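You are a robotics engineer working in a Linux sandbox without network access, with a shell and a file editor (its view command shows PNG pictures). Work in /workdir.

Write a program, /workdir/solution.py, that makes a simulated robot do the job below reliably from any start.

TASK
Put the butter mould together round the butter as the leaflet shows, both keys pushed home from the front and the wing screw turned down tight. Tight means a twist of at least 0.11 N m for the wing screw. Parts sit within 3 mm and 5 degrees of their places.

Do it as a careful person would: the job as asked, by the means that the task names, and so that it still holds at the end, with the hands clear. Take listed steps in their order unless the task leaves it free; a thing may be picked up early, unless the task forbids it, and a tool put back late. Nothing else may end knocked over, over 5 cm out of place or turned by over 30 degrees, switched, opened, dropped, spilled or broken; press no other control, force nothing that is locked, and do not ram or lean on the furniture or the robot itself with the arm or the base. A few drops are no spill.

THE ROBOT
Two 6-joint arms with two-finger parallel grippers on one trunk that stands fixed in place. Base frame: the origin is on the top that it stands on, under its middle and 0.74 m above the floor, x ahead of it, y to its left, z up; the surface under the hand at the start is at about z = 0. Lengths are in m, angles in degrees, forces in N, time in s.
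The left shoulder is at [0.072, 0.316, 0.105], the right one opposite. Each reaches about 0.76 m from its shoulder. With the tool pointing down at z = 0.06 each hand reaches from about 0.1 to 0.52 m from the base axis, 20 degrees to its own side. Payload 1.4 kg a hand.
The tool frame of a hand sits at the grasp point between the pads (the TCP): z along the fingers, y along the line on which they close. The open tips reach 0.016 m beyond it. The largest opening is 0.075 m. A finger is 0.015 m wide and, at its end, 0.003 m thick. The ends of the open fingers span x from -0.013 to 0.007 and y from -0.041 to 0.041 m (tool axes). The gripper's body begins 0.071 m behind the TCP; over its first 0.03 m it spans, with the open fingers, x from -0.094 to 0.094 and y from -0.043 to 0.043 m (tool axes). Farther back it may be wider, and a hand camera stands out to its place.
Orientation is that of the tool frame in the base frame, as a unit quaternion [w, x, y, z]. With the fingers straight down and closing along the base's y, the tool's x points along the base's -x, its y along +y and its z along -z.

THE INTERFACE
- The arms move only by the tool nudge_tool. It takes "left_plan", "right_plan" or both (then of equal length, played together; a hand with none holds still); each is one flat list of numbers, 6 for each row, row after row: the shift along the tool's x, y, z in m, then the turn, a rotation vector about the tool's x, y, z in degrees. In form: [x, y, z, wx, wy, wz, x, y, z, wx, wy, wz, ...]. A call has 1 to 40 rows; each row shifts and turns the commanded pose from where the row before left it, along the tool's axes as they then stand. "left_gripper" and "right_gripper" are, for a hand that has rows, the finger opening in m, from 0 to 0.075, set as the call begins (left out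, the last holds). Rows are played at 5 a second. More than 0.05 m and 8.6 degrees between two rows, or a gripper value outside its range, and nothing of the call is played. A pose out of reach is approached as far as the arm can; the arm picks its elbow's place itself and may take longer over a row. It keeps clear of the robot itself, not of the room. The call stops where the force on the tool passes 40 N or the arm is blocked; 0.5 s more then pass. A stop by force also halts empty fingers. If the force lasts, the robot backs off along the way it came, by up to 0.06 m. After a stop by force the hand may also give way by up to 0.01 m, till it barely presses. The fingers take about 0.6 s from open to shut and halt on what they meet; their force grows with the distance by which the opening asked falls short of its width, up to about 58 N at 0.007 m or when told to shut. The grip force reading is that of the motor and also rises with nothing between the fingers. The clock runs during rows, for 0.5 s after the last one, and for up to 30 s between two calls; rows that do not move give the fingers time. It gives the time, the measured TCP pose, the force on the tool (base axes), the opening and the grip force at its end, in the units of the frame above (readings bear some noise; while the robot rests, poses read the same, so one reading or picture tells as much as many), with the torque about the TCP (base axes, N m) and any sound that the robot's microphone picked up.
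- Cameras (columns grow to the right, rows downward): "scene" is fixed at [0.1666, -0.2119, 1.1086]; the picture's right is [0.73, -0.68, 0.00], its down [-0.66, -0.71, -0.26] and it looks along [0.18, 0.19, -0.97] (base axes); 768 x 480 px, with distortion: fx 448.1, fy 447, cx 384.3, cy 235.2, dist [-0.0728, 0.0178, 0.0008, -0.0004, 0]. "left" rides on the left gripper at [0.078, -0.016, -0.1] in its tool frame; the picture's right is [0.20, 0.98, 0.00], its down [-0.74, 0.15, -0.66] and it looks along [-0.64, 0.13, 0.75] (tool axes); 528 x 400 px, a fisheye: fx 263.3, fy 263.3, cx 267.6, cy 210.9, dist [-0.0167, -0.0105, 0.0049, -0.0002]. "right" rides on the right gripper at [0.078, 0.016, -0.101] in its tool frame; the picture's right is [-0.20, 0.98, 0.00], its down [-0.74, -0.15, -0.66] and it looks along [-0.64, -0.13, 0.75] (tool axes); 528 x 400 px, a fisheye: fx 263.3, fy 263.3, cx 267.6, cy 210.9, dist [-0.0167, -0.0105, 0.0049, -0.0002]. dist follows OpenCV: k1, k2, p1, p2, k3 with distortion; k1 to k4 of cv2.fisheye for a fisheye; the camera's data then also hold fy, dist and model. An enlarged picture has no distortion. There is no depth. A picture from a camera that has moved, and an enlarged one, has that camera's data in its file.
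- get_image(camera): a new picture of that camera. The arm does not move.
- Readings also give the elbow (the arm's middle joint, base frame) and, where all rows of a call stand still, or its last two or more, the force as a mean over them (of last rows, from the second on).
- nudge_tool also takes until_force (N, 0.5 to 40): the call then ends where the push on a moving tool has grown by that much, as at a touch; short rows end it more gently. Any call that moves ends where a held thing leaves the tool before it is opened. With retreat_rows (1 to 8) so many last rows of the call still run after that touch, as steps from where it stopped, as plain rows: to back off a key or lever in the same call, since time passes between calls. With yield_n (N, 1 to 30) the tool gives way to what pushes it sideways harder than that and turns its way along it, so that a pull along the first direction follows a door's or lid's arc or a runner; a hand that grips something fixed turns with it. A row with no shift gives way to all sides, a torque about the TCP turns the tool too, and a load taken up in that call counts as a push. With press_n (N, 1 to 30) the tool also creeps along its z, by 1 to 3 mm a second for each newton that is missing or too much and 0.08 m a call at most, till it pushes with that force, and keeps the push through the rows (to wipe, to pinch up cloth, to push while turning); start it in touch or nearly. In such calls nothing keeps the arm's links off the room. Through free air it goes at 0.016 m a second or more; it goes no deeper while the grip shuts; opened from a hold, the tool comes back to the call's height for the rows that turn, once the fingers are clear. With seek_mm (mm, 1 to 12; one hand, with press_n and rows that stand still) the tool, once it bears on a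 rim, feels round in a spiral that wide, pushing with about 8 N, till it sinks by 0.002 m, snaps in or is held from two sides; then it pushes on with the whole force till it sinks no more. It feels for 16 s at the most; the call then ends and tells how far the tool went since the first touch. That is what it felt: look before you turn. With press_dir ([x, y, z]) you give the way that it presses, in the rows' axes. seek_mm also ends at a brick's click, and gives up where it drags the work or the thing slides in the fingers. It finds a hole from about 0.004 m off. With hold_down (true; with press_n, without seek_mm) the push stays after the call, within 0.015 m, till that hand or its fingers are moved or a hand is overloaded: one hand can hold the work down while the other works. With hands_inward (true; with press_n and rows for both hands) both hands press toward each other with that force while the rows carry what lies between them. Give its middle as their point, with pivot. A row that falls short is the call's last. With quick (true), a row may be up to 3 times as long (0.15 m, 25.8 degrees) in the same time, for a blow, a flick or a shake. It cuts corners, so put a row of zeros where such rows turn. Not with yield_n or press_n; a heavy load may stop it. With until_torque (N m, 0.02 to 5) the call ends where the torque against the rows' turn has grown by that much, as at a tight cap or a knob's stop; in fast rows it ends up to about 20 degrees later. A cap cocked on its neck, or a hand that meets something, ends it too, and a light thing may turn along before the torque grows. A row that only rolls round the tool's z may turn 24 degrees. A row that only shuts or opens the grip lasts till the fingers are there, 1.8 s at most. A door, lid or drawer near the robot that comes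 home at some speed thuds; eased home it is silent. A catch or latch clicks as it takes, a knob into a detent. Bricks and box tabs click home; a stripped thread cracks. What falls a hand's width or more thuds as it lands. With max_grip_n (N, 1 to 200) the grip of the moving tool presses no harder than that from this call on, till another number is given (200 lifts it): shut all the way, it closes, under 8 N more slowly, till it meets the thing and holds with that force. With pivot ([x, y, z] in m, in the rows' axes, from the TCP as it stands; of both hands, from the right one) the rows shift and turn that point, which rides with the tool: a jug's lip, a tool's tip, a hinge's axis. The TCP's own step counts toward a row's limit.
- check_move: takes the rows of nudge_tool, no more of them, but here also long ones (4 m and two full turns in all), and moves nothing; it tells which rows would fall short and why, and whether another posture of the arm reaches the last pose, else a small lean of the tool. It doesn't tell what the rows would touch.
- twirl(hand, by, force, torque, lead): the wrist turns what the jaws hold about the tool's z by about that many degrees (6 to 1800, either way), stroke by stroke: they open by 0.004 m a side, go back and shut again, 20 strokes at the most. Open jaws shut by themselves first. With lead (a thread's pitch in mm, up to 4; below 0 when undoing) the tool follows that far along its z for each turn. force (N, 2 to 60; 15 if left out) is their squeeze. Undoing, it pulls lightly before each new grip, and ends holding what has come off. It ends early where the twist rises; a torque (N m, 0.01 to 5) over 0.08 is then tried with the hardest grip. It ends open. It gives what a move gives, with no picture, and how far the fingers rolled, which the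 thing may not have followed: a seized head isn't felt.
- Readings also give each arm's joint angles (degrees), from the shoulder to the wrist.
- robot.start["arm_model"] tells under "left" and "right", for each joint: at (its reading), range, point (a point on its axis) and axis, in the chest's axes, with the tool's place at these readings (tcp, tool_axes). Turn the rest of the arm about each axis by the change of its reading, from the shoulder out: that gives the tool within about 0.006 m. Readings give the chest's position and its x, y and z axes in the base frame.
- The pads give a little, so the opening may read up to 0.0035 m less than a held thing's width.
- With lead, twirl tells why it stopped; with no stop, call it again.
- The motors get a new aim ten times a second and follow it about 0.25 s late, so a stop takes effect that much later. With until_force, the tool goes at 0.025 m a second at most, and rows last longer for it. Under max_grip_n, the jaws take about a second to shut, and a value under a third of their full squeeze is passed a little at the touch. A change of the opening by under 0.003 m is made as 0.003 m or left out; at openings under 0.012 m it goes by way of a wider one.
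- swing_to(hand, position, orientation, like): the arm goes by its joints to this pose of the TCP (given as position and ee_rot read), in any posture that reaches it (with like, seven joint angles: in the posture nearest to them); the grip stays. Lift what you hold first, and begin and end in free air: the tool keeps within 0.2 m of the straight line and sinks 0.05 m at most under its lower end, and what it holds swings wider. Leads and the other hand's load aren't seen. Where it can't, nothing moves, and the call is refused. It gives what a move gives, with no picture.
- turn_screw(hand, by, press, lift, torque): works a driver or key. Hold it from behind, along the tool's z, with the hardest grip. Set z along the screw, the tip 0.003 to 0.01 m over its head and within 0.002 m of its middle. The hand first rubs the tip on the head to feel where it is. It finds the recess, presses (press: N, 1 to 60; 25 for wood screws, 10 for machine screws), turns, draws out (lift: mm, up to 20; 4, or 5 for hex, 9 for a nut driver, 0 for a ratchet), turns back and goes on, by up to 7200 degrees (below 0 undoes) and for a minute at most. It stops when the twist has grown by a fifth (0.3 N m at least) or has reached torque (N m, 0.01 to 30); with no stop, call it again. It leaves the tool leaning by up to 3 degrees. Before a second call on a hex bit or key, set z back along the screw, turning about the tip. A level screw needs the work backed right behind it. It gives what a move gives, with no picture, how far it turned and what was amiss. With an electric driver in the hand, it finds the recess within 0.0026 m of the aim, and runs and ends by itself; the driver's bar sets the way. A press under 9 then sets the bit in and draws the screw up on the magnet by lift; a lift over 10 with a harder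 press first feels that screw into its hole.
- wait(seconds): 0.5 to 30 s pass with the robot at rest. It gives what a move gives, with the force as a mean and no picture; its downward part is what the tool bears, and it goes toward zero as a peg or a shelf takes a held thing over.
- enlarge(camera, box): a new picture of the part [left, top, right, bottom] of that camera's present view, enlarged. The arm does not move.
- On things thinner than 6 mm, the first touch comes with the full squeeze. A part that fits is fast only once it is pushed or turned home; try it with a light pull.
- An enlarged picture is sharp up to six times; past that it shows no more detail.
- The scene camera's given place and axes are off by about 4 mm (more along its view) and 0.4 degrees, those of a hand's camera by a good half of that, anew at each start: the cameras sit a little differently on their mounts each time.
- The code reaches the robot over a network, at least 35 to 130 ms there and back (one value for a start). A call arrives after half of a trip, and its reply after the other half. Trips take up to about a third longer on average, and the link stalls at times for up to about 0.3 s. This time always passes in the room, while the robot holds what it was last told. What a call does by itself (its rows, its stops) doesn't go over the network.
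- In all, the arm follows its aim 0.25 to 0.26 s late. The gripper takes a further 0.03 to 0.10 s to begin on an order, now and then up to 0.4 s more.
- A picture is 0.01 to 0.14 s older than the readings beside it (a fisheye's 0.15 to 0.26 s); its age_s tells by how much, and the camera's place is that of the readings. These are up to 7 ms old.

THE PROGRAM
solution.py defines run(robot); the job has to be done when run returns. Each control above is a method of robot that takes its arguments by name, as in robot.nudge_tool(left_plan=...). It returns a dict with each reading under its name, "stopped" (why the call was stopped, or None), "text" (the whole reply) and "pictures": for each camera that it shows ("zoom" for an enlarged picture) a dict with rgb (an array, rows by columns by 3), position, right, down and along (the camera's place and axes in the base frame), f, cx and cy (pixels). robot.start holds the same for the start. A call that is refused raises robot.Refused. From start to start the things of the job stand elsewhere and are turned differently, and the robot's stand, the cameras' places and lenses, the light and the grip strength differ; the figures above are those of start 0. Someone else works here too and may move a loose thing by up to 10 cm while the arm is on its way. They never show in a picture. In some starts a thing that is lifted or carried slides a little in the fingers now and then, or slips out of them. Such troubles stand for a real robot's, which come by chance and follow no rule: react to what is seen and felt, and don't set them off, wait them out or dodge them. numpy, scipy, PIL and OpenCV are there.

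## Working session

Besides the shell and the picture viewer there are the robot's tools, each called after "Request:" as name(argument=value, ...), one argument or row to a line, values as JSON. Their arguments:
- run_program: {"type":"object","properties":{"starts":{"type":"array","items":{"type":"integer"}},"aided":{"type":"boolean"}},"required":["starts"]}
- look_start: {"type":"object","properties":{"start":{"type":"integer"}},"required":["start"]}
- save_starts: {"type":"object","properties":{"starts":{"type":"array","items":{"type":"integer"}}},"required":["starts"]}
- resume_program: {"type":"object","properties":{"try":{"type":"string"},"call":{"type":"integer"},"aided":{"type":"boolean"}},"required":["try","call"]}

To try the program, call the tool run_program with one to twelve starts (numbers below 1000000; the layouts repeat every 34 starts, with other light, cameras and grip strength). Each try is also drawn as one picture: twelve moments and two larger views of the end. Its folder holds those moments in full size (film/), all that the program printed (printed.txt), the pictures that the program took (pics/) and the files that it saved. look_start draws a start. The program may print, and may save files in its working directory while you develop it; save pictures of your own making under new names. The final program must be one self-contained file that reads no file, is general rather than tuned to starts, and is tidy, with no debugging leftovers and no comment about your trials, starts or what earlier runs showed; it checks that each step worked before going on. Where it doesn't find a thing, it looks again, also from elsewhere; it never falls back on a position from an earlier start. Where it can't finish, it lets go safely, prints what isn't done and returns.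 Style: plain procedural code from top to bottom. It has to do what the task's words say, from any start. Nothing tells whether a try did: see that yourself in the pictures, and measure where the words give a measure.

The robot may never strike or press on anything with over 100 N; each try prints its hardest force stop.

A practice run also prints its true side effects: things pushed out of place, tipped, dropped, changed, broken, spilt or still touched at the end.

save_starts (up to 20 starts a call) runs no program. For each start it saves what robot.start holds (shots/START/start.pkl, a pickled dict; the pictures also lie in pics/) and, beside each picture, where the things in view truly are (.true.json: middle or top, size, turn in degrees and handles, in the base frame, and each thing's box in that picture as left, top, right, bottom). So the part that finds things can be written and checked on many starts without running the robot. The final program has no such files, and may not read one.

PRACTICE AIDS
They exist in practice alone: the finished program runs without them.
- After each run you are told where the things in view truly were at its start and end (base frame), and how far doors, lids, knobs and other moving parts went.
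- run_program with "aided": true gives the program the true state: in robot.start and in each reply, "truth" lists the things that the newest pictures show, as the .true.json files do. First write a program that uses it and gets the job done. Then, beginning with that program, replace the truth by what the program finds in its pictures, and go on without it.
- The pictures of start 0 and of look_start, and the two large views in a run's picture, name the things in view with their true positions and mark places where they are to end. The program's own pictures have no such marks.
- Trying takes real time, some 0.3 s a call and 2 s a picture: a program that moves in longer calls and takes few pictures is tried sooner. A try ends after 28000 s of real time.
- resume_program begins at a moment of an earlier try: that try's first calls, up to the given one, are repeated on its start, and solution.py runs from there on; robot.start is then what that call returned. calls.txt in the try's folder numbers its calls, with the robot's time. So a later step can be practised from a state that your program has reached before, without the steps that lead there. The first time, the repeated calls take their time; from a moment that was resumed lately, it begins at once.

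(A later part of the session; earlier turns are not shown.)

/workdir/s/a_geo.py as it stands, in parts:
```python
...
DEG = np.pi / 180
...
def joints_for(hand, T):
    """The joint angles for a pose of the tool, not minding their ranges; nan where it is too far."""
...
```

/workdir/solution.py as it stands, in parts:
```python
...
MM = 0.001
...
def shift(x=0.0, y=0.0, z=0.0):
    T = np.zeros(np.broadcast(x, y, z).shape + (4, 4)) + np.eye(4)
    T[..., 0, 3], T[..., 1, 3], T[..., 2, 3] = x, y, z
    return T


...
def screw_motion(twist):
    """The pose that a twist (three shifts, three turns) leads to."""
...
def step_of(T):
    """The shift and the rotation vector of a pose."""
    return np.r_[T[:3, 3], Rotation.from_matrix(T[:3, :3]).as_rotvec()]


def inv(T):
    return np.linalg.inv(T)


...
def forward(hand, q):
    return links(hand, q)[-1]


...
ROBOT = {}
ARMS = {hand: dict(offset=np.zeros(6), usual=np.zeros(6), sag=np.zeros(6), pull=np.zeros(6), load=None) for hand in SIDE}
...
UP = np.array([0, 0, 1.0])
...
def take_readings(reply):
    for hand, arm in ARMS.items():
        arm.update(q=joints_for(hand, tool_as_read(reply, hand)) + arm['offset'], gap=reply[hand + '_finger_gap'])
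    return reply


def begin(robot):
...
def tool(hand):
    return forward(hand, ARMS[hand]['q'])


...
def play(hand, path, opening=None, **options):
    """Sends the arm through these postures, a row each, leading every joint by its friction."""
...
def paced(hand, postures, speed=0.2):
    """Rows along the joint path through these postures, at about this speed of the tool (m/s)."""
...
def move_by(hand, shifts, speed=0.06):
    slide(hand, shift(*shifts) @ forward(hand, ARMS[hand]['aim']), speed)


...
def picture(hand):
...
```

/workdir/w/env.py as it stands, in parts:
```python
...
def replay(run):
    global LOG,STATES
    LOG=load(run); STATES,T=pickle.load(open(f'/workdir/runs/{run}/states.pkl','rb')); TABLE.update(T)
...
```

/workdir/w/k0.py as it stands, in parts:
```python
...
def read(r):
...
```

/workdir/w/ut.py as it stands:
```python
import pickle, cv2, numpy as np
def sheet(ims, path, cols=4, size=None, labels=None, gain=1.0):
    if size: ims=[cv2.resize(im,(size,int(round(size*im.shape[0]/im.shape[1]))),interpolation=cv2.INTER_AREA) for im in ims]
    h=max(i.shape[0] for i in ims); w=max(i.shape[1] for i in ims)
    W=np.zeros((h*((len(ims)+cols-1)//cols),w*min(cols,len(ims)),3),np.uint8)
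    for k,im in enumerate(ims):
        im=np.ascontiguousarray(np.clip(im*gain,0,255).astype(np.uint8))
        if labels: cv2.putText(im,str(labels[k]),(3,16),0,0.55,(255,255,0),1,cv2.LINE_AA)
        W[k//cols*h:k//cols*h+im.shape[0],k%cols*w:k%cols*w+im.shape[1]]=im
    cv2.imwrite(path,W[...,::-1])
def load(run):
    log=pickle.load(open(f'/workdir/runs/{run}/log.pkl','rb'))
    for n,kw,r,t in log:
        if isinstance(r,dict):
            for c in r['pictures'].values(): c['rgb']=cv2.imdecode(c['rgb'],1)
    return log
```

```bash
cd /workdir; tail -n +12 runs/012_start3/trace.txt | cut -c1-130 | sed 's/look //; s/  */ /g' | awk '/STEP back/{f=1} f'
```

```text
 205 STEP back side
 205 pick left side (440.0,372.3,5.0,-84.0) grip [12. 0. 70.] tilt 0 lean 0
 208 l side m0.82/433 shift [-0.4 2.9 -2.5]
 211 l side m0.78/478 shift [-0.7 0.7 1. ]
 214 l side m0.76/482 shift [-0.6 0.5 0.2]
 216 gap 9.0
 220 l | load m0.70/280 slip [-0. -0.1 -2.4] [-0.1 -0.3 -0.3]
 220 insert back side
 223 l base m0.82/580 shift [ 1.3 -2.5 -3.2] | load m0.69/275 off [-2.4 8.7 59.6] [0.4 0.1 0.2]
 226 l base m0.83/566 shift [ 0.2 -0.2 -0.2] | load m0.68/274 off [ 0. 9.8 65.2] [-0.3 -0.3 -0. ]
 230 l base m0.81/606 shift [1.8 0.3 0.1] | load m0.79/278 off [-1. 0.4 12.3] [ 0.4 0.1 -0.1]
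 233 l base m0.84/602 shift [-0.1 -0.4 -0.2] | load m0.77/276 off [-0. -0.4 11.9] [ 0.1 -0. -0.1]
 235 feed True [ 0.7 0.6 -0. ]
 237 l base m0.80/588 shift [-0.5 -0.8 -0.3] | load m0.81/270 off [-0.1 -0.6 0.7] [-0.2 0.1 -0. ]
 242 l side m0.82/315 shift [0.6 1. 0.1] at (0.2,31.3,22.8,-0.1)
 242 STEP front side
 242 pick left side (480.5,375.9,5.0,-84.4) grip [12. 0. 70.] tilt 0 lean 0
 245 l side m0.81/429 shift [-0.4 2.8 -3. ]
 248 l side m0.73/478 shift [-0.8 0.9 1.4]
 251 l side m0.73/480 shift [-0.5 0.2 0. ]
 254 l side m0.73/479 shift [-0.5 0. 0.1]
 256 gap 9.2
 260 l | load m0.60/279 slip [ 0. -1.2 -1.6] [-0.6 -0.6 0.3]
 260 insert front side
 263 l base m0.85/688 shift [ 2.5 -2.8 -2.6] | load m0.69/283 off [-3.9 -8.7 60. ] [ 2. 0.2 -0.8]
 266 l base m0.80/593 shift [-0.2 -0.1 -0.1] | load m0.81/283 off [-0.1 -9.9 65.8] [-0.3 0.2 0.1]
 270 l base m0.87/384 shift [ 0.5 -0.6 -0.6] | load m0.73/249 off [-0.7 0.3 12.4] [ 0. -0.1 -0.1]
 273 l base m0.86/375 shift [-0.2 -0.8 0.1] | load m0.75/283 off [ 0.6 -1.7 11.4] [-0.2 -0.1 0.1]
 276 l base m0.87/353 shift [0.8 0.1 0.2] | load m0.75/245 off [-0. 0.7 11.9] [-0. 0.3 0.1]
 278 feed True [ 0.7 0.1 -1.3]
 280 l base m0.83/388 shift [ 0.3 -0.3 0.1] | load m0.73/217 off [-0.7 0.1 2.4] [-0.2 0.4 -0. ]
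 285 l side m0.76/245 shift [ 0.6 0.3 -0.5] at (0.2,-31.8,23.1,0.0)
 285 STEP first end board
 285 pick left end (361.2,363.7,5.0,-84.4) grip [ 0. 0. 61.] tilt 0 lean 0
 288 l end m0.81/342 shift [-1.1 4.1 -1.1]
 291 l end m0.76/380 shift [-1.4 0.6 -0.3]
 294 l end m0.75/379 shift [-0.7 0.5 0.1]
 296 gap 9.0
 300 l | load m0.66/250 slip [1.1 0.7 4.5] [-0.6 0.3 -0.2]
 300 insert first end board
 303 l base m0.76/852 shift [ 3.5 4.6 -1.8] | load m0.64/252 off [-1.6 5. 67.3] [ 0.1 0.3 -0. ]
 306 l base m0.77/836 shift [-0.2 0.6 0.2] | load m0.67/226 off [ 0.9 -0.1 70.8] [-0. 0.2 0.4]
 310 l base m0.76/862 shift [ 0.2 0.2 -0.1] | load m0.68/225 off [-0.6 -0.3 57.5] [-0.1 0. 0.2]
 313 l base m0.76/867 shift [-0. 0.2 0.2] | load m0.69/223 off [-0.1 0.2 58.8] [ 0. -0.1 -0.3]
 320 feed True [ 0.2 -0.1 -0.6]
 322 l base m0.74/798 shift [ 0.3 -0.1 -0.7] | load m0.84/190 off [-0.2 -0.4 2. ] [-0. -0.1 0.2]
 327 l end m0.88/249 shift [-1. 0.6 -0.2] at (55.3,-0.6,32.7,90.2)
 327 STEP second end board
 327 pick left end (400.1,366.5,5.0,-84.3) grip [ 0. 0. 61.] tilt 0 lean 0
 330 l end m0.74/336 shift [-2.5 3.3 -0.9]
 333 l end m0.76/376 shift [-1.3 0.9 -0.2]
 335 gap 9.0
 339 l | load m0.71/224 slip [-0.1 0.2 3.3] [-0.2 -0.2 -0.1]
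 339 insert second end board
 342 l base m0.75/867 shift [ 4.9 2.1 -3.5] | load m0.74/225 off [-3.1 1.8 63.5] [-0.2 0.4 -0.1]
 345 l base m0.76/844 shift [ 0.1 -0.3 0.2] | load m0.75/226 off [-0.1 -0.6 72.3] [0.4 0. 0. ]
 349 l base m0.75/905 shift [ 0. 0.6 -0.4] | load m0.77/225 off [ 0.2 -0.2 57.2] [-0.2 0.1 -0.2]
 352 l base m0.75/893 shift [ 0.1 0.8 -0. ] | load m0.77/223 off [-0.7 0.4 59.1] [ 0.2 -0. 0.3]
 355 l base m0.75/899 shift [-0.1 0. -0.1] | load m0.78/224 off [-0.1 0.2 59.4] [ 0.1 -0.2 -0.2]
 362 feed True [-0.1 -0.1 -0.4]
 364 l base m0.72/947 shift [ 0.3 0.4 -0.1] | load m0.84/188 off [-0.6 -0.2 2.8] [-0.5 0.2 0.2]
 369 l end m0.89/252 shift [-0.2 1. 0.2] at (-54.9,0.2,31.6,89.9)
 369 STEP pressing block
 369 pick right press (431.2,-313.0,0.0,160.9) grip [ 0. 0. 32.] tilt -35 lean 0
 373 r press m0.80/486 shift [-5.4 -0.4 -0.6]
 376 r press m0.79/488 shift [-0.6 -0.4 0. ]
 379 r press m0.79/484 shift [-0.2 -0. 0.2]
 382 r press m0.79/485 shift [ 0. -0.6 -0. ]
 384 gap 24.8
 388 r | load m0.76/447 slip [-0.3 -0.2 0.6] [ 0.2 0.2 -0.2]
 388 insert pressing block
 391 r base m0.72/641 shift [-3.8 4. -6. ] | load m0.78/458 off [ 3.6 2.7 20. ] [-0.6 -1. -0.3]
 394 r base m0.73/608 shift [-0.5 -0.4 0.1] | load m0.78/456 off [ 0.2 -0.9 29.9] [-0.4 -0.2 -0.1]
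 398 r base m0.71/631 shift [0.2 0.1 1. ] | load m0.78/459 off [ 0.5 0.7 19.6] [ 1. 0.3 -0.2]
 401 r base m0.71/641 shift [-0.5 -0.7 0.5] | load m0.79/459 off [-0.5 -0.2 15.9] [-0.2 0.1 0.2]
 404 r base m0.72/638 shift [-0.3 -0.3 0.4] | load m0.79/463 off [ 0.1 -0.8 14.3] [-0.3 -0.1 -0.2]
 407 r base m0.73/641 shift [-0.4 -0.2 0.5] | load m0.79/457 off [ 0.1 -0. 10.3] [ 0.1 -0.1 0. ]
 410 r base m0.70/632 shift [-0.3 -0.2 0.1] | load m0.78/461 off [-0.6 0.8 18.2] [0.1 0.2 0.3]
 413 r base m0.71/637 shift [-0.5 -0.2 0.7] | load m0.79/456 off [ 0.6 0.2 15.6] [-0.2 -0.2 -0.1]
 415 feed True [-1.3 -1.2 -2. ]
 417 r base m0.74/610 shift [-1.1 -0.1 -0.2] | load m0.84/302 off [-0.3 1.9 1. ] [-0. 0.1 0.1]
 422 r press m0.68/344 shift [-0.9 -0.8 -1.4] at (-0.1,-0.2,77.7,179.5)
 422 TROUBLE fit_part the pressing block does not sit in its place
```

```bash
cd /workdir; for s in 0 17 7; do echo "== $s"; tail -n 9 runs/012_start$s/trace.txt | cut -c1-130 | sed 's/look //; s/  */ /g'; done
```

```text
== 0
 166 l base m0.80/589 shift [-1.5 1. -0.2] | load m0.70/212 off [0.3 1. 2.6] [ 0.1 -0.2 0. ]
 169 l base m0.82/541 shift [-1.4 0.1 0.1] | load m0.70/212 off [ 0.5 -2.1 4.8] [-0.2 -0.1 -0. ]
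 172 l base m0.81/591 shift [-1. 1.8 -0.5] | load m0.69/210 off [-0.5 1.6 3.6] [0.4 0.2 0. ]
 175 l base m0.82/582 shift [-1. 0.3 0.5] | load m0.70/210 off [-1. -1.2 2.4] [-0.2 0.2 -0. ]
 178 l base m0.83/560 shift [-1.1 0.8 -1.1] | load m0.70/209 off [ 1.2 -0.6 4.7] [ 0.1 -0.3 0. ]
 179 feed True [-1.1 1.4 -1.9]
 181 l base m0.82/545 shift [-0.9 0.7 -0.2] | load m0.71/216 off [ 0.5 -1. 0.2] [ 0. -0.6 -0. ]
 186 l butter m0.70/269 shift [-0.2 -0.4 -3.1] at (1.2,-1.6,45.6,0.4)
 186 TROUBLE fit_part the butter does not sit in its place
== 17
 181 l side m0.84/337 shift [-1.7 0.7 0.2] at (-0.6,31.2,22.8,-0.1)
 181 STEP front side
 181 pick left side (386.9,483.3,5.0,-84.3) grip [12. 0. 70.] tilt 0 lean 0
 184 l side m0.79/435 shift [-0.1 2.4 -3.1]
 187 l side m0.68/467 shift [-0.2 2.3 0.8]
 190 l side m0.69/470 shift [ 0.1 0.9 -0.6]
 192 gap 9.0
 194 STOPPED stopped in row 5 (left hand): the held thing left the tool; the commanded pose is now the measured one
 195 TROUBLE play the left arm stopped: stopped in row 5 (left hand): the held thing left the tool; the commanded pose is now the 
== 7
 232 l side m0.86/460 shift [ 0.1 -0.9 0.1] at (1.3,32.5,24.5,0.2)
 232 STEP front side
 232 pick left side (514.6,413.4,5.0,-93.7) grip [ 0. 0. 70.] tilt -35 lean 0
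 235 l side m0.75/359 shift [-10.9 2. -8.9]
 238 l side m0.69/412 shift [0.1 0.1 1.4]
 241 l side m0.68/414 shift [-0.2 -1.1 0.5]
 243 gap 9.0
 245 STOPPED stopped in row 4 (left hand): the held thing left the tool; the commanded pose is now the measured one
 246 TROUBLE play the left arm stopped: stopped in row 4 (left hand): the held thing left the tool; the commanded pose is now the 
```

```bash
cd /workdir; cat > w/t.py <<'E'
exec(open('/workdir/w/env.py').read())
for run,cs in (('012_start17',(192,193,194)),('012_start7',(243,244,245))):
    log=load(run)
    for c in cs:
        n,kw,r,t=log[c]; print(c,len(kw['left_plan'])//6,r['t'],r['left_position'],r['left_wrist_force'],r['left_finger_gap'],r['left_gripper_force'],[k for k in r if 'left' not in k and 'right' not in k])
    print([l for l in r['text'].split('\n') if not l.startswith(('left','right','chest'))])
E
python3 w/t.py; ls runs/012_start17/film; python3 - <<'E'
import cv2,glob
exec(open('/workdir/w/ut.py').read())
ims=[cv2.imread(f'/workdir/runs/012_start{s}/film.png')[...,::-1] for s in (17,7)]
print(ims[0].shape)
E
```

```text
192 1 245.3 [0.4087, 0.4767, 0.0763] [-0.3, 0.3, 2.4] 0.009 58.2 ['stopped', 'text', 't', 'chest position', 'chest axes', 'pictures']
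193 4 246.7 [0.4076, 0.4763, 0.0967] [-0.3, -0.7, -3.2] 0.009 58.1 ['stopped', 'text', 't', 'chest position', 'chest axes', 'pictures']
194 5 248.9 [0.4178, 0.4826, 0.1702] [-0.3, -0.5, -0.3] 0.0 44.1 ['stopped', 'text', 't', 'chest position', 'chest axes', 'pictures']
['t: 248.9', 'stopped in row 5 (left hand): the held thing left the tool; the commanded pose is now the measured one']
243 1 302.3 [0.4939, 0.4344, 0.0714] [2.8, 1.2, 0.9] 0.009 56.1 ['stopped', 'text', 't', 'chest position', 'chest axes', 'pictures']
244 4 303.7 [0.4929, 0.4338, 0.0907] [-12.3, -0.4, -4.0] 0.009 55.8 ['stopped', 'text', 't', 'chest position', 'chest axes', 'pictures']
245 5 305.0 [0.494, 0.4344, 0.1287] [-2.7, 0.5, -0.4] 0.0 43.1 ['stopped', 'text', 't', 'chest position', 'chest axes', 'pictures']
['t: 305.0', 'stopped in row 4 (left hand): the held thing left the tool; the commanded pose is now the measured one']
00_0s.png
01_18s.png
02_33s.png
03_63s.png
04_74s.png
05_102s.png
06_113s.png
07_140s.png
08_155s.png
09_189s.png
10_210s.png
11_250s.png
(1000, 1280, 3)
```

```bash
cd /workdir; python3 - <<'E'
import cv2,glob
exec(open('/workdir/w/ut.py').read())
ims=[cv2.imread(f'/workdir/runs/012_start{s}/film.png')[540:,:,::-1] for s in (17,7)]
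sheet(ims,'w/a.png',1)
E
```

```text
(no output)
```

View /workdir/w/a.png

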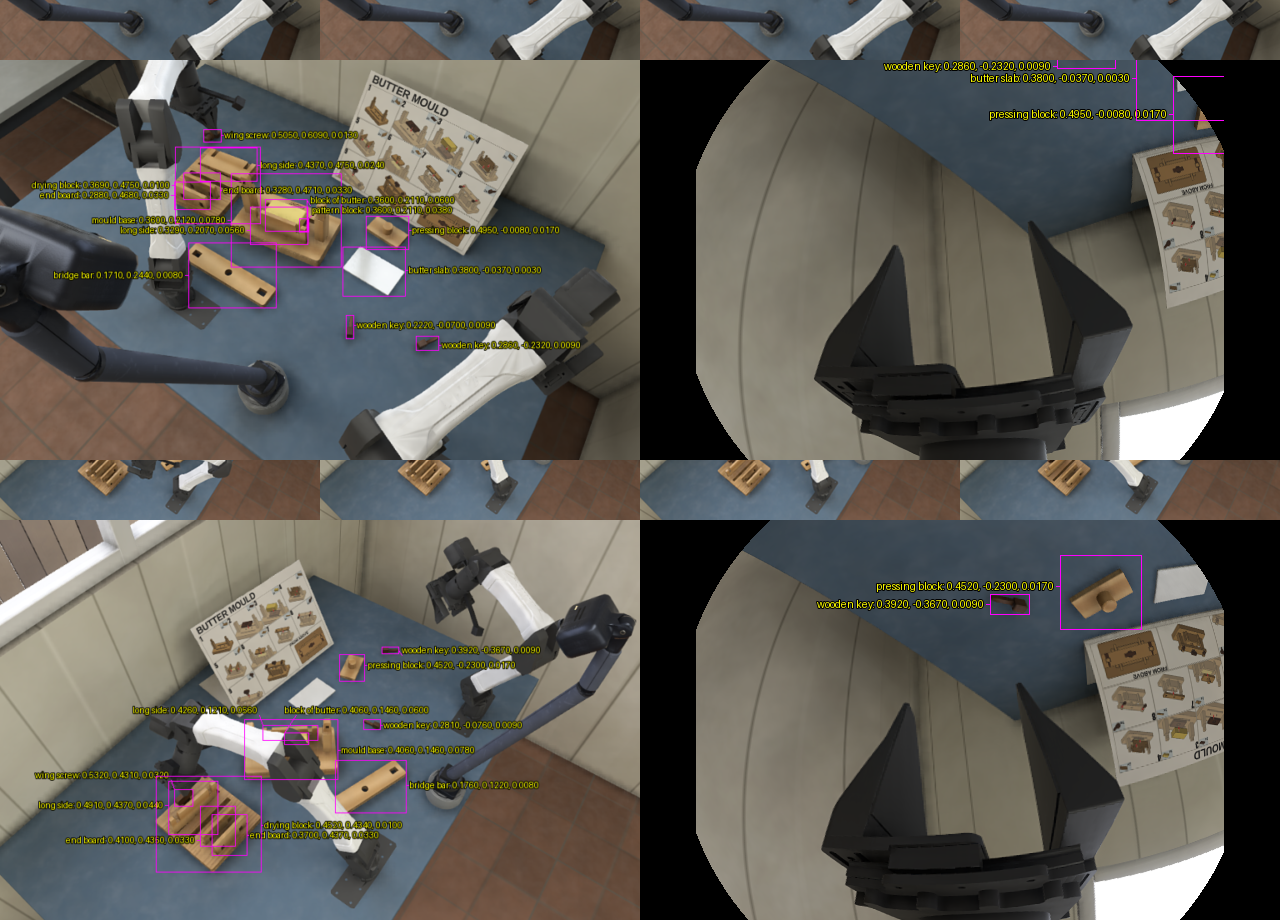

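```bash
cd /workdir; cat > w/t14.py <<'E'
exec(open('/workdir/w/env.py').read())
replay(sys.argv[1]); a,b=map(int,sys.argv[2:4])
for n,before,k,hand,_,_,after in STATES:
    if a<=n<=b:
        A,B=before[0][hand],after[0][hand]
        cmd=joints_for(hand,A['command']); read=B['q']-B['offset']
        print(n,'cmd',cmd/DEG,'read-cmd',(read-cmd)/DEG,'pull',np.round(A['pull']).astype(int),'miss',(B['q']-B['aim'])/DEG,'doff',(B['offset']-A['offset'])/DEG)
E
python3 w/t14.py 012_start0 155 182;python3 w/t14.py 012_start3 389 414
```

```text
155 cmd [-11.93  10.7   10.77  68.52   4.15 104.33] read-cmd [ 0.13 -0.37 -0.29  0.42 -0.21  0.28] pull [-1  1  1 -1  1 -1] miss [-0.12  0.33  0.31 -0.18  0.24 -0.17] doff [ 0.02  0.12  0.02 -0.76  0.11  0.01]
158 cmd [-11.81  10.33  10.69  69.33   4.35 104.96] read-cmd [ 0.38 -0.06 -0.45  0.34 -0.18  0.52] pull [-1  1  1 -1  1 -1] miss [ 0.23  0.37 -0.1  -0.11  0.09  0.21] doff [-0.01  0.   -0.   -0.02  0.07 -0.02]
162 cmd [-12.    10.77  14.71  64.81   4.18 104.87] read-cmd [ 0.2  -0.23 -0.52  0.57 -0.38  0.5 ] pull [-1  1  1 -1  1 -1] miss [-0.14 -0.09 -0.08  0.21 -0.19  0.02] doff [ 0.01  0.01  0.04 -0.06 -0.01  0.02]
165 cmd [-11.9   10.95  14.7   64.7    4.48 104.6 ] read-cmd [ 0.27 -0.13 -0.24  0.3  -0.47  0.52] pull [-1  1  1 -1  1 -1] miss [ 0.05  0.08  0.26 -0.23 -0.13  0.03] doff [-0.   -0.04  0.02 -0.03  0.   -0.01]
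168 cmd [-11.86  11.03  14.33  64.96   4.68 104.65] read-cmd [ 0.14 -0.09 -0.46  0.32 -0.58  0.49] pull [-1  1  1 -1  1 -1] miss [-0.13  0.05 -0.17 -0.03 -0.14 -0.03] doff [-0.    0.02 -0.08 -0.02 -0.01  0.02]
171 cmd [-11.81  10.82  14.72  64.95   4.69 104.68] read-cmd [ 0.22  0.01 -0.59  0.62 -0.41  0.46] pull [-1  1  1 -1  1 -1] miss [ 0.06  0.11 -0.16  0.29  0.15 -0.03] doff [ 0.01  0.01  0.1  -0.03 -0.03 -0.01]
174 cmd [-11.85  10.76  14.72  64.63   4.66 104.64] read-cmd [ 0.12  0.12 -0.16 -0.01 -0.29  0.4 ] pull [-1  1  1 -1  1 -1] miss [-0.09  0.14  0.4  -0.58  0.15 -0.07] doff [-0.02 -0.09 -0.1   0.1   0.03  0.01]
177 cmd [-11.78  10.71  14.55  65.01   4.45 104.67] read-cmd [ 0.18  0.21 -0.76  0.44 -0.51  0.54] pull [-1  1  1 -1  1 -1] miss [ 0.04  0.11 -0.52  0.34 -0.19  0.13] doff [ 0.02  0.12  0.09 -0.08  0.   -0.01]
180 cmd [-11.66  10.81  15.76  63.7    4.69 105.37] read-cmd [ 0.14  0.37 -1.23  0.77 -0.43 -0.12] pull [-1  1  1 -1  1  0] miss [ 0.08  0.18 -0.58  0.4   0.04  0.02] doff [-0.04 -0.04  0.01 -0.04  0.02 -0.01]
390 cmd [ 67.43  34.91 -29.73  47.53   4.51   5.43] read-cmd [0.2  0.73 0.26 0.24 0.3  0.32] pull [-1 -1  1 -1 -1 -1] miss [-0.05  0.03  0.86 -0.36 -0.15 -0.13] doff [-0.17  0.72  0.32 -0.58  0.27 -0.08]
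393 cmd [ 67.85  34.12 -30.59  48.15   4.44   5.64] read-cmd [0.16 0.97 0.   0.55 0.1  0.43] pull [-1 -1  1 -1 -1 -1] miss [-0.05  0.25 -0.09  0.24 -0.23  0.08] doff [ 0.05  0.01  0.01 -0.07  0.1  -0.07]
397 cmd [ 67.81  34.67 -25.58  43.63   4.45   5.52] read-cmd [ 0.14 -1.09  0.46  0.1   0.16  0.3 ] pull [-1  1  1 -1 -1 -1] miss [-0.03 -0.61  0.44 -0.4   0.02 -0.11] doff [ 0.08 -0.1  -0.04 -0.04  0.35 -0.14]
400 cmd [ 67.65  35.54 -26.4   44.35   3.79   5.55] read-cmd [ 0.22 -1.13  0.53 -0.03  0.35  0.37] pull [-1  1  1 -1 -1 -1] miss [ 0.08 -0.16  0.15 -0.21  0.19  0.05] doff [-0.05 -0.02 -0.02  0.16 -0.25  0.07]
403 cmd [ 67.71  35.41 -26.01  44.03   4.11   5.63] read-cmd [ 0.22 -1.    0.41  0.23  0.24  0.49] pull [-1  1  1 -1 -1 -1] miss [ 0.01  0.1  -0.09  0.21 -0.07  0.13] doff [-0.03  0.01  0.   -0.03 -0.07  0.05]
406 cmd [ 67.69  35.21 -25.69  43.64   4.09   5.4 ] read-cmd [ 0.25 -0.66  0.73 -0.07  0.25  0.4 ] pull [-1  1  1 -1 -1 -1] miss [ 0.03  0.36  0.31 -0.26 -0.01 -0.06] doff [-0.02 -0.01  0.01  0.01 -0.05  0.  ]
409 cmd [ 67.65  35.38 -26.85  44.69   3.98   5.42] read-cmd [ 0.17 -0.82  0.16  0.21  0.11  0.34] pull [-1  1  1 -1 -1 -1] miss [-0.08 -0.09 -0.51  0.24 -0.14 -0.07] doff [ 0.03  0.05  0.02 -0.14  0.1  -0.01]
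412 cmd [ 67.72  35.32 -26.23  44.31   4.21   5.64] read-cmd [ 0.14 -0.77  0.14  0.3   0.15  0.39] pull [-1  1  1 -1 -1 -1] miss [-0.05  0.03 -0.12  0.13  0.01  0.04] doff [-0.01 -0.05 -0.03  0.17 -0.01 -0.04]
```

```bash
cd /workdir; cat > w/exp1.py <<'E'


def raw(hand, cmds):
    arm, rows = ARMS[hand], []
    for q in cmds:
        step = step_of(inv(arm['command']) @ forward(hand, q))
        arm['command'] = arm['command'] @ shift(*step[:3]) @ screw_motion(np.r_[0, 0, 0, step[3:]])
        rows.append(np.r_[step[:3], step[3:] / DEG])
    take_readings(ROBOT['robot'].nudge_tool(**{hand + '_plan': np.ravel(rows).tolist()}))


def run(robot):
    np.set_printoptions(precision=2, suppress=True, linewidth=200)
    begin(robot)
    hand = 'left'; rng = np.random.default_rng(0)
    move_by(hand, 0.14 * UP, 0.15)
    P = {'a2.0': (1, 2, 2, 1.5, 1.1, .8, .55, .35, .2, .1, .04, 0), 'b1.6': (1.6, 1.6, 1.2, .8, .5, .25, .1, 0), 'c2.0lin': (2, 2, 1.75, 1.5, 1.25, 1, .75, .5, .25, 0),
         'd1.6slow': (1.6, 1.6, 1.2, .9, .7, .5, .4, .3, .2, .1, 0), 'e1.3': (1.3, 1.3, .9, .6, .4, .25, .12, .04, 0)}
    for q0, sg in (((-12, -5, -8, 78, 4, 60), (1, -1, -1, 1, -1, 1)), ((-12, 25, -35, 55, 4, 5), (1, -1, -1, 1, 1, 1))):
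        q0 = np.array(q0) * DEG
        play(hand, paced(hand, [ARMS[hand]['aim'], q0]))
        for name, prof in P.items():
            D, X = [], []
            for k in range(8):
                c = q0 + rng.normal(size=6) * 0.15 * DEG
                raw(hand, [c + np.array(sg) * s * DEG * (0.7, 1, 1, 1, 0.9, 0.9) for s in prof])
                picture(hand); D.append((ARMS[hand]['q'] - c) / DEG); X.append((tool(hand) - forward(hand, c))[:3, 3] / MM)
            print(name, np.mean(D[1:], 0), np.std(D[1:], 0), np.std(X[1:], 0))
E
cat s/[a-x]_*.py w/exp1.py > solution.py
```

```text
(no output)
```

Request:
run_program(
  starts=[0],
)

```text
start 0: the program ran to its end; ended at 215 s after 163 calls; force stops 0; side effects: none; picture: runs/013_start0/film.png
truly, at the start (base frame, m): mould base middle [0.442, 0.229, 0.078], turned 38.0 degrees; pattern block middle [0.179, 0.032, 0.006], turned 130.0 degrees; block of butter middle [0.463, -0.05, 0.021], turned 118.0 degrees; pressing block middle [0.407, -0.219, 0.017], turned 86.0 degrees; long side middle [0.389, 0.564, 0.037], turned -96.0 degrees; end board middle [0.309, 0.572, 0.033], turned -96.0 degrees; wooden key middle [0.324, -0.008, 0.009], turned -73.0 degrees; long side middle [0.428, 0.559, 0.037], turned -96.0 degrees; end board middle [0.349, 0.568, 0.033], turned -96.0 degrees; wooden key middle [0.219, -0.133, 0.009], turned 38.0 degrees; bridge bar middle [0.205, 0.262, 0.008], turned 66.0 degrees; wing screw middle [0.47, 0.554, 0.032], turned -96.0 degrees; drying block middle [0.39, 0.563, 0.01], turned -96.0 degrees; butter slab middle [0.458, -0.005, 0.003], turned -85.0 degrees; leaflet middle [0.706, -0.109, 0.133], turned -90.0 degrees
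truly, at the end (base frame, m): mould base middle [0.442, 0.229, 0.078], turned 38.0 degrees; pattern block middle [0.179, 0.032, 0.006], turned 130.0 degrees; block of butter middle [0.463, -0.05, 0.021], turned 118.0 degrees; pressing block middle [0.407, -0.219, 0.017], turned 86.0 degrees; long side middle [0.389, 0.564, 0.037], turned -96.0 degrees; end board middle [0.309, 0.572, 0.033], turned -96.0 degrees; wooden key middle [0.324, -0.008, 0.009], turned -73.0 degrees; long side middle [0.428, 0.559, 0.037], turned -96.0 degrees; end board middle [0.349, 0.568, 0.033], turned -96.0 degrees; wooden key middle [0.219, -0.133, 0.009], turned 38.0 degrees; bridge bar middle [0.205, 0.262, 0.008], turned 66.0 degrees; wing screw middle [0.47, 0.554, 0.032], turned -96.0 degrees; butter slab middle [0.458, -0.005, 0.003], turned -85.0 degrees; leaflet middle [0.706, -0.109, 0.133], turned -90.0 degrees
a2.0 [ 0.45 -0.45 -0.18  0.31 -0.23  0.47] [0.1  0.18 0.19 0.18 0.13 0.11] [0.49 0.34 0.7 ]
b1.6 [ 0.51 -0.54 -0.04  0.22 -0.25  0.66] [0.07 0.16 0.12 0.09 0.12 0.06] [0.59 0.31 0.78]
c2.0lin [ 0.58 -0.83 -0.12  0.34 -0.29  0.77] [0.08 0.1  0.2  0.15 0.14 0.16] [0.45 0.37 0.79]
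d1.6slow [ 0.61 -0.69 -0.16  0.42 -0.14  0.85] [0.05 0.16 0.16 0.12 0.1  0.06] [0.54 0.24 0.66]
e1.3 [ 0.66 -0.71 -0.05  0.46 -0.24  0.94] [0.13 0.16 0.25 0.2  0.17 0.14] [0.6  0.41 0.95]
a2.0 [ 0.39 -1.17  0.46 -0.03  0.57  0.75] [0.07 0.13 0.37 0.24 0.1  0.1 ] [0.39 0.48 1.95]
b1.6 [ 0.4  -1.05  0.26  0.17  0.6   0.75] [0.09 0.08 0.47 0.23 0.2  0.15] [0.41 0.36 2.15]
c2.0lin [ 0.28 -1.35  0.45  0.15  0.34  0.66] [0.05 0.2  0.34 0.3  0.09 0.1 ] [0.37 0.7  1.79]
d1.6slow [ 0.31 -1.4   0.83  0.2   0.36  0.65] [0.06 0.16 0.41 0.33 0.15 0.08] [0.43 0.25 1.5 ]
e1.3 [ 0.19 -1.54  1.34 -0.08  0.19  0.51] [0.1  0.11 0.26 0.2  0.15 0.06] [0.44 0.57 1.19]
```

```bash
cd /workdir; python3 - <<'E'
s=open('w/exp1.py').read()
s=s[:s.index('    P = {')]+'''    for q0, sg in (((-12, -5, -8, 78, 4, 60), (1, -1, -1, 1, -1, 1)), ((-12, 25, -35, 55, 4, 5), (1, -1, -1, 1, 1, 1))):
        q0 = np.array(q0) * DEG; sg = np.array(sg)
        play(hand, paced(hand, [ARMS[hand]['aim'], q0]))
        for k in range(3):
            c = q0.copy()
            raw(hand, [c + sg * s * DEG for s in (1.6, 1.6, 1.2, .8, .5, .25, .1, 0)])
            picture(hand); a = ARMS[hand]['q']; print('start', (a - c) / DEG * sg)
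            for n in range(6):
                if n: c = c - sg * 0.12 * DEG
                raw(hand, [c]); picture(hand); print('    ', n, (a - ARMS[hand]['q']) / DEG * sg)
'''
open('w/exp2.py','w').write(s)
E
cat s/[a-x]_*.py w/exp2.py > solution.py
```

```text
(no output)
```

Request:
run_program(
  starts=[0],
)

```text
start 0: the program ran to its end; ended at 49 s after 87 calls; force stops 0; side effects: none; picture: runs/014_start0/film.png
truly, at the start (base frame, m): mould base middle [0.442, 0.229, 0.078], turned 38.0 degrees; pattern block middle [0.179, 0.032, 0.006], turned 130.0 degrees; block of butter middle [0.463, -0.05, 0.021], turned 118.0 degrees; pressing block middle [0.407, -0.219, 0.017], turned 86.0 degrees; long side middle [0.389, 0.564, 0.037], turned -96.0 degrees; end board middle [0.309, 0.572, 0.033], turned -96.0 degrees; wooden key middle [0.324, -0.008, 0.009], turned -73.0 degrees; long side middle [0.428, 0.559, 0.037], turned -96.0 degrees; end board middle [0.349, 0.568, 0.033], turned -96.0 degrees; wooden key middle [0.219, -0.133, 0.009], turned 38.0 degrees; bridge bar middle [0.205, 0.262, 0.008], turned 66.0 degrees; wing screw middle [0.47, 0.554, 0.032], turned -96.0 degrees; drying block middle [0.39, 0.563, 0.01], turned -96.0 degrees; butter slab middle [0.458, -0.005, 0.003], turned -85.0 degrees; leaflet middle [0.706, -0.109, 0.133], turned -90.0 degrees
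truly, at the end (base frame, m): mould base middle [0.442, 0.229, 0.078], turned 38.0 degrees; pattern block middle [0.179, 0.032, 0.006], turned 130.0 degrees; block of butter middle [0.463, -0.05, 0.021], turned 118.0 degrees; pressing block middle [0.407, -0.219, 0.017], turned 86.0 degrees; long side middle [0.389, 0.564, 0.037], turned -96.0 degrees; end board middle [0.309, 0.572, 0.033], turned -96.0 degrees; wooden key middle [0.324, -0.008, 0.009], turned -73.0 degrees; long side middle [0.428, 0.559, 0.037], turned -96.0 degrees; end board middle [0.349, 0.568, 0.033], turned -96.0 degrees; wooden key middle [0.219, -0.133, 0.009], turned 38.0 degrees; bridge bar middle [0.205, 0.262, 0.008], turned 66.0 degrees; wing screw middle [0.47, 0.554, 0.032], turned -96.0 degrees; butter slab middle [0.458, -0.005, 0.003], turned -85.0 degrees; leaflet middle [0.706, -0.109, 0.133], turned -90.0 degrees
start [0.58 0.26 0.2  0.35 0.11 0.51]
     0 [ 0.05 -0.    0.01  0.   -0.02  0.02]
     1 [ 0.23  0.11  0.02  0.02 -0.05  0.06]
     2 [ 0.63  0.13  0.06  0.14 -0.1   0.27]
     3 [0.41 0.09 0.42 0.28 0.46 0.27]
     4 [0.77 0.17 0.39 0.35 0.43 0.59]
     5 [1.03 0.69 0.5  0.61 0.64 0.84]
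start [0.46 0.51 0.13 0.41 0.11 0.55]
     0 [ 0.01 -0.01  0.01  0.01 -0.01 -0.01]
     1 [ 0.03  0.05  0.03  0.08 -0.02  0.01]
     2 [ 0.37  0.    0.18  0.27 -0.06  0.4 ]
     3 [0.39 0.45 0.21 0.31 0.08 0.49]
     4 [0.62 0.51 0.22 0.32 0.03 0.66]
     5 [0.55 0.56 0.3  0.34 0.69 0.59]
start [0.25 0.74 0.51 0.86 0.4  0.42]
     0 [-0.   -0.01  0.03  0.02  0.01 -0.  ]
     1 [0.03 0.01 0.43 0.31 0.43 0.05]
     2 [0.17 0.28 0.49 0.38 0.44 0.18]
     3 [0.37 0.31 0.47 0.5  0.43 0.31]
     4 [0.44 0.76 0.53 0.53 0.7  0.48]
     5 [0.74 0.75 0.79 0.81 0.7  0.69]
start [ 0.31  1.21 -1.08 -0.36  0.49  0.29]
     0 [ 0.   -0.01  0.02  0.02 -0.01 -0.01]
     1 [ 0.03  0.21 -0.09 -0.05 -0.01  0.  ]
     2 [0.23 0.1  0.12 0.15 0.13 0.12]
     3 [ 0.39  0.93 -0.4  -0.28  0.42  0.32]
     4 [ 0.38  0.93 -0.43 -0.26  0.4   0.31]
     5 [ 0.58  0.9  -0.09  0.15  0.56  0.49]
start [ 0.26  0.8  -0.3   0.16  0.36  0.43]
     0 [-0.01 -0.03  0.03  0.   -0.02 -0.02]
     1 [ 0.17 -0.09  0.52  0.59  0.1   0.12]
     2 [0.2  0.16 0.49 0.54 0.1  0.36]
     3 [0.37 0.14 0.5  0.56 0.2  0.47]
     4 [0.49 0.87 0.22 0.31 0.45 0.66]
     5 [0.67 0.94 0.11 0.28 0.56 0.8 ]
start [0.28 0.3  0.36 0.46 0.48 0.42]
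     0 [ 0.   -0.01  0.02 -0.01 -0.   -0.  ]
     1 [-0.   -0.05  1.09  0.56 -0.01 -0.01]
     2 [0.18 0.02 1.   0.52 0.22 0.2 ]
     3 [ 0.38 -0.05  1.11  0.61  0.32  0.35]
     4 [0.58 0.06 1.28 0.98 0.73 0.43]
     5 [0.71 0.06 1.31 1.06 0.82 0.51]
```

```bash
cd /workdir; python3 - <<'E'
s=open('w/exp1.py').read()
a=s.index('    P = {'); b=s.index('    for q0, sg')
s=s[:a]+"    P = {str(p): p for p in ((2, 2, 2, 1, 0), (2, 2, 2, 0), (1.5, 3, 3, 3, 2, 1, 0), (1.5, 1.5, 1.5, 0.5, 0), (2.5, 2.5, 1.5, .8, .3, 0), (2, 2, 0), (1.5, 1.5, 1.5, 0), (2, 0))}\n"+s[b:]
open('w/exp2.py','w').write(s.replace('range(8)','range(9)'))
E
cat s/[a-x]_*.py w/exp2.py > solution.py
```

```text
(no output)
```

Request:
run_program(
  starts=[0],
)

```text
start 0: the program ran to its end; ended at 224 s after 291 calls; force stops 0; side effects: none; picture: runs/015_start0/film.png
truly, at the start (base frame, m): mould base middle [0.442, 0.229, 0.078], turned 38.0 degrees; pattern block middle [0.179, 0.032, 0.006], turned 130.0 degrees; block of butter middle [0.463, -0.05, 0.021], turned 118.0 degrees; pressing block middle [0.407, -0.219, 0.017], turned 86.0 degrees; long side middle [0.389, 0.564, 0.037], turned -96.0 degrees; end board middle [0.309, 0.572, 0.033], turned -96.0 degrees; wooden key middle [0.324, -0.008, 0.009], turned -73.0 degrees; long side middle [0.428, 0.559, 0.037], turned -96.0 degrees; end board middle [0.349, 0.568, 0.033], turned -96.0 degrees; wooden key middle [0.219, -0.133, 0.009], turned 38.0 degrees; bridge bar middle [0.205, 0.262, 0.008], turned 66.0 degrees; wing screw middle [0.47, 0.554, 0.032], turned -96.0 degrees; drying block middle [0.39, 0.563, 0.01], turned -96.0 degrees; butter slab middle [0.458, -0.005, 0.003], turned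 -85.0 degrees; leaflet middle [0.706, -0.109, 0.133], turned -90.0 degrees
truly, at the end (base frame, m): mould base middle [0.442, 0.229, 0.078], turned 38.0 degrees; pattern block middle [0.179, 0.032, 0.006], turned 130.0 degrees; block of butter middle [0.463, -0.05, 0.021], turned 118.0 degrees; pressing block middle [0.407, -0.219, 0.017], turned 86.0 degrees; long side middle [0.389, 0.564, 0.037], turned -96.0 degrees; end board middle [0.309, 0.572, 0.033], turned -96.0 degrees; wooden key middle [0.324, -0.008, 0.009], turned -73.0 degrees; long side middle [0.428, 0.559, 0.037], turned -96.0 degrees; end board middle [0.349, 0.568, 0.033], turned -96.0 degrees; wooden key middle [0.219, -0.133, 0.009], turned 38.0 degrees; bridge bar middle [0.205, 0.262, 0.008], turned 66.0 degrees; wing screw middle [0.47, 0.554, 0.032], turned -96.0 degrees; butter slab middle [0.458, -0.005, 0.003], turned -85.0 degrees; leaflet middle [0.706, -0.109, 0.133], turned -90.0 degrees
(2, 2, 2, 1, 0) [ 0.37 -0.39 -0.3   0.3  -0.32  0.49] [0.18 0.28 0.39 0.18 0.07 0.15] [0.87 0.83 0.65]
(2, 2, 2, 0) [ 0.71 -0.8  -0.09  0.24 -0.12  0.72] [0.28 0.3  0.29 0.16 0.18 0.24] [0.84 1.06 1.03]
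(1.5, 3, 3, 3, 2, 1, 0) [ 0.3  -0.39 -0.3   0.4  -0.49  0.44] [0.18 0.23 0.41 0.27 0.17 0.16] [0.69 0.82 1.07]
(1.5, 1.5, 1.5, 0.5, 0) [ 0.22 -0.38 -0.09  0.15 -0.47  0.3 ] [0.2  0.17 0.21 0.15 0.16 0.19] [0.68 0.82 1.26]
(2.5, 2.5, 1.5, 0.8, 0.3, 0) [ 0.14 -0.38 -0.15  0.23 -0.52  0.28] [0.11 0.12 0.17 0.18 0.13 0.1 ] [0.64 0.62 0.79]
(2, 2, 0) [ 0.13 -0.57 -0.4   0.33 -0.44  0.21] [0.2  0.2  0.35 0.18 0.13 0.23] [0.62 0.91 1.08]
(1.5, 1.5, 1.5, 0) [ 0.23 -0.57  0.09 -0.08 -0.41  0.27] [0.23 0.21 0.21 0.24 0.19 0.21] [0.91 0.96 0.86]
(2, 0) [ 0.06 -0.37 -0.04 -0.06 -0.39  0.12] [0.24 0.28 0.57 0.4  0.17 0.23] [0.83 0.85 1.43]
(2, 2, 2, 1, 0) [ 0.25 -0.78  0.16 -0.22  0.28  0.32] [0.12 0.22 0.53 0.3  0.14 0.1 ] [0.57 0.9  2.83]
(2, 2, 2, 0) [ 0.19 -0.06 -1.01  0.42  0.16  0.28] [0.13 0.57 0.97 0.45 0.16 0.11] [1.75 0.85 3.59]
(1.5, 3, 3, 3, 2, 1, 0) [ 0.02 -0.63 -0.39  0.28  0.21  0.26] [0.1  0.26 0.5  0.31 0.16 0.08] [0.76 0.7  1.39]
(1.5, 1.5, 1.5, 0.5, 0) [ 0.06 -0.39 -0.34  0.14  0.18  0.29] [0.11 0.13 0.32 0.25 0.12 0.12] [1.04 0.68 1.24]
(2.5, 2.5, 1.5, 0.8, 0.3, 0) [ 0.01 -0.67 -0.07  0.08  0.19  0.33] [0.1  0.19 0.39 0.26 0.16 0.12] [0.55 0.57 1.37]
(2, 2, 0) [ 0.04 -0.85 -0.   -0.15 -0.01  0.1 ] [0.09 0.26 0.57 0.39 0.11 0.15] [1.06 0.67 1.16]
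(1.5, 1.5, 1.5, 0) [ 0.07 -0.24 -0.73  0.49  0.11  0.19] [0.08 0.22 0.32 0.32 0.18 0.15] [1.14 0.47 2.44]
(2, 0) [-0.06 -0.3  -0.71  0.41  0.03  0.1 ] [0.15 0.27 0.85 0.68 0.26 0.16] [0.7  0.78 2.31]
```

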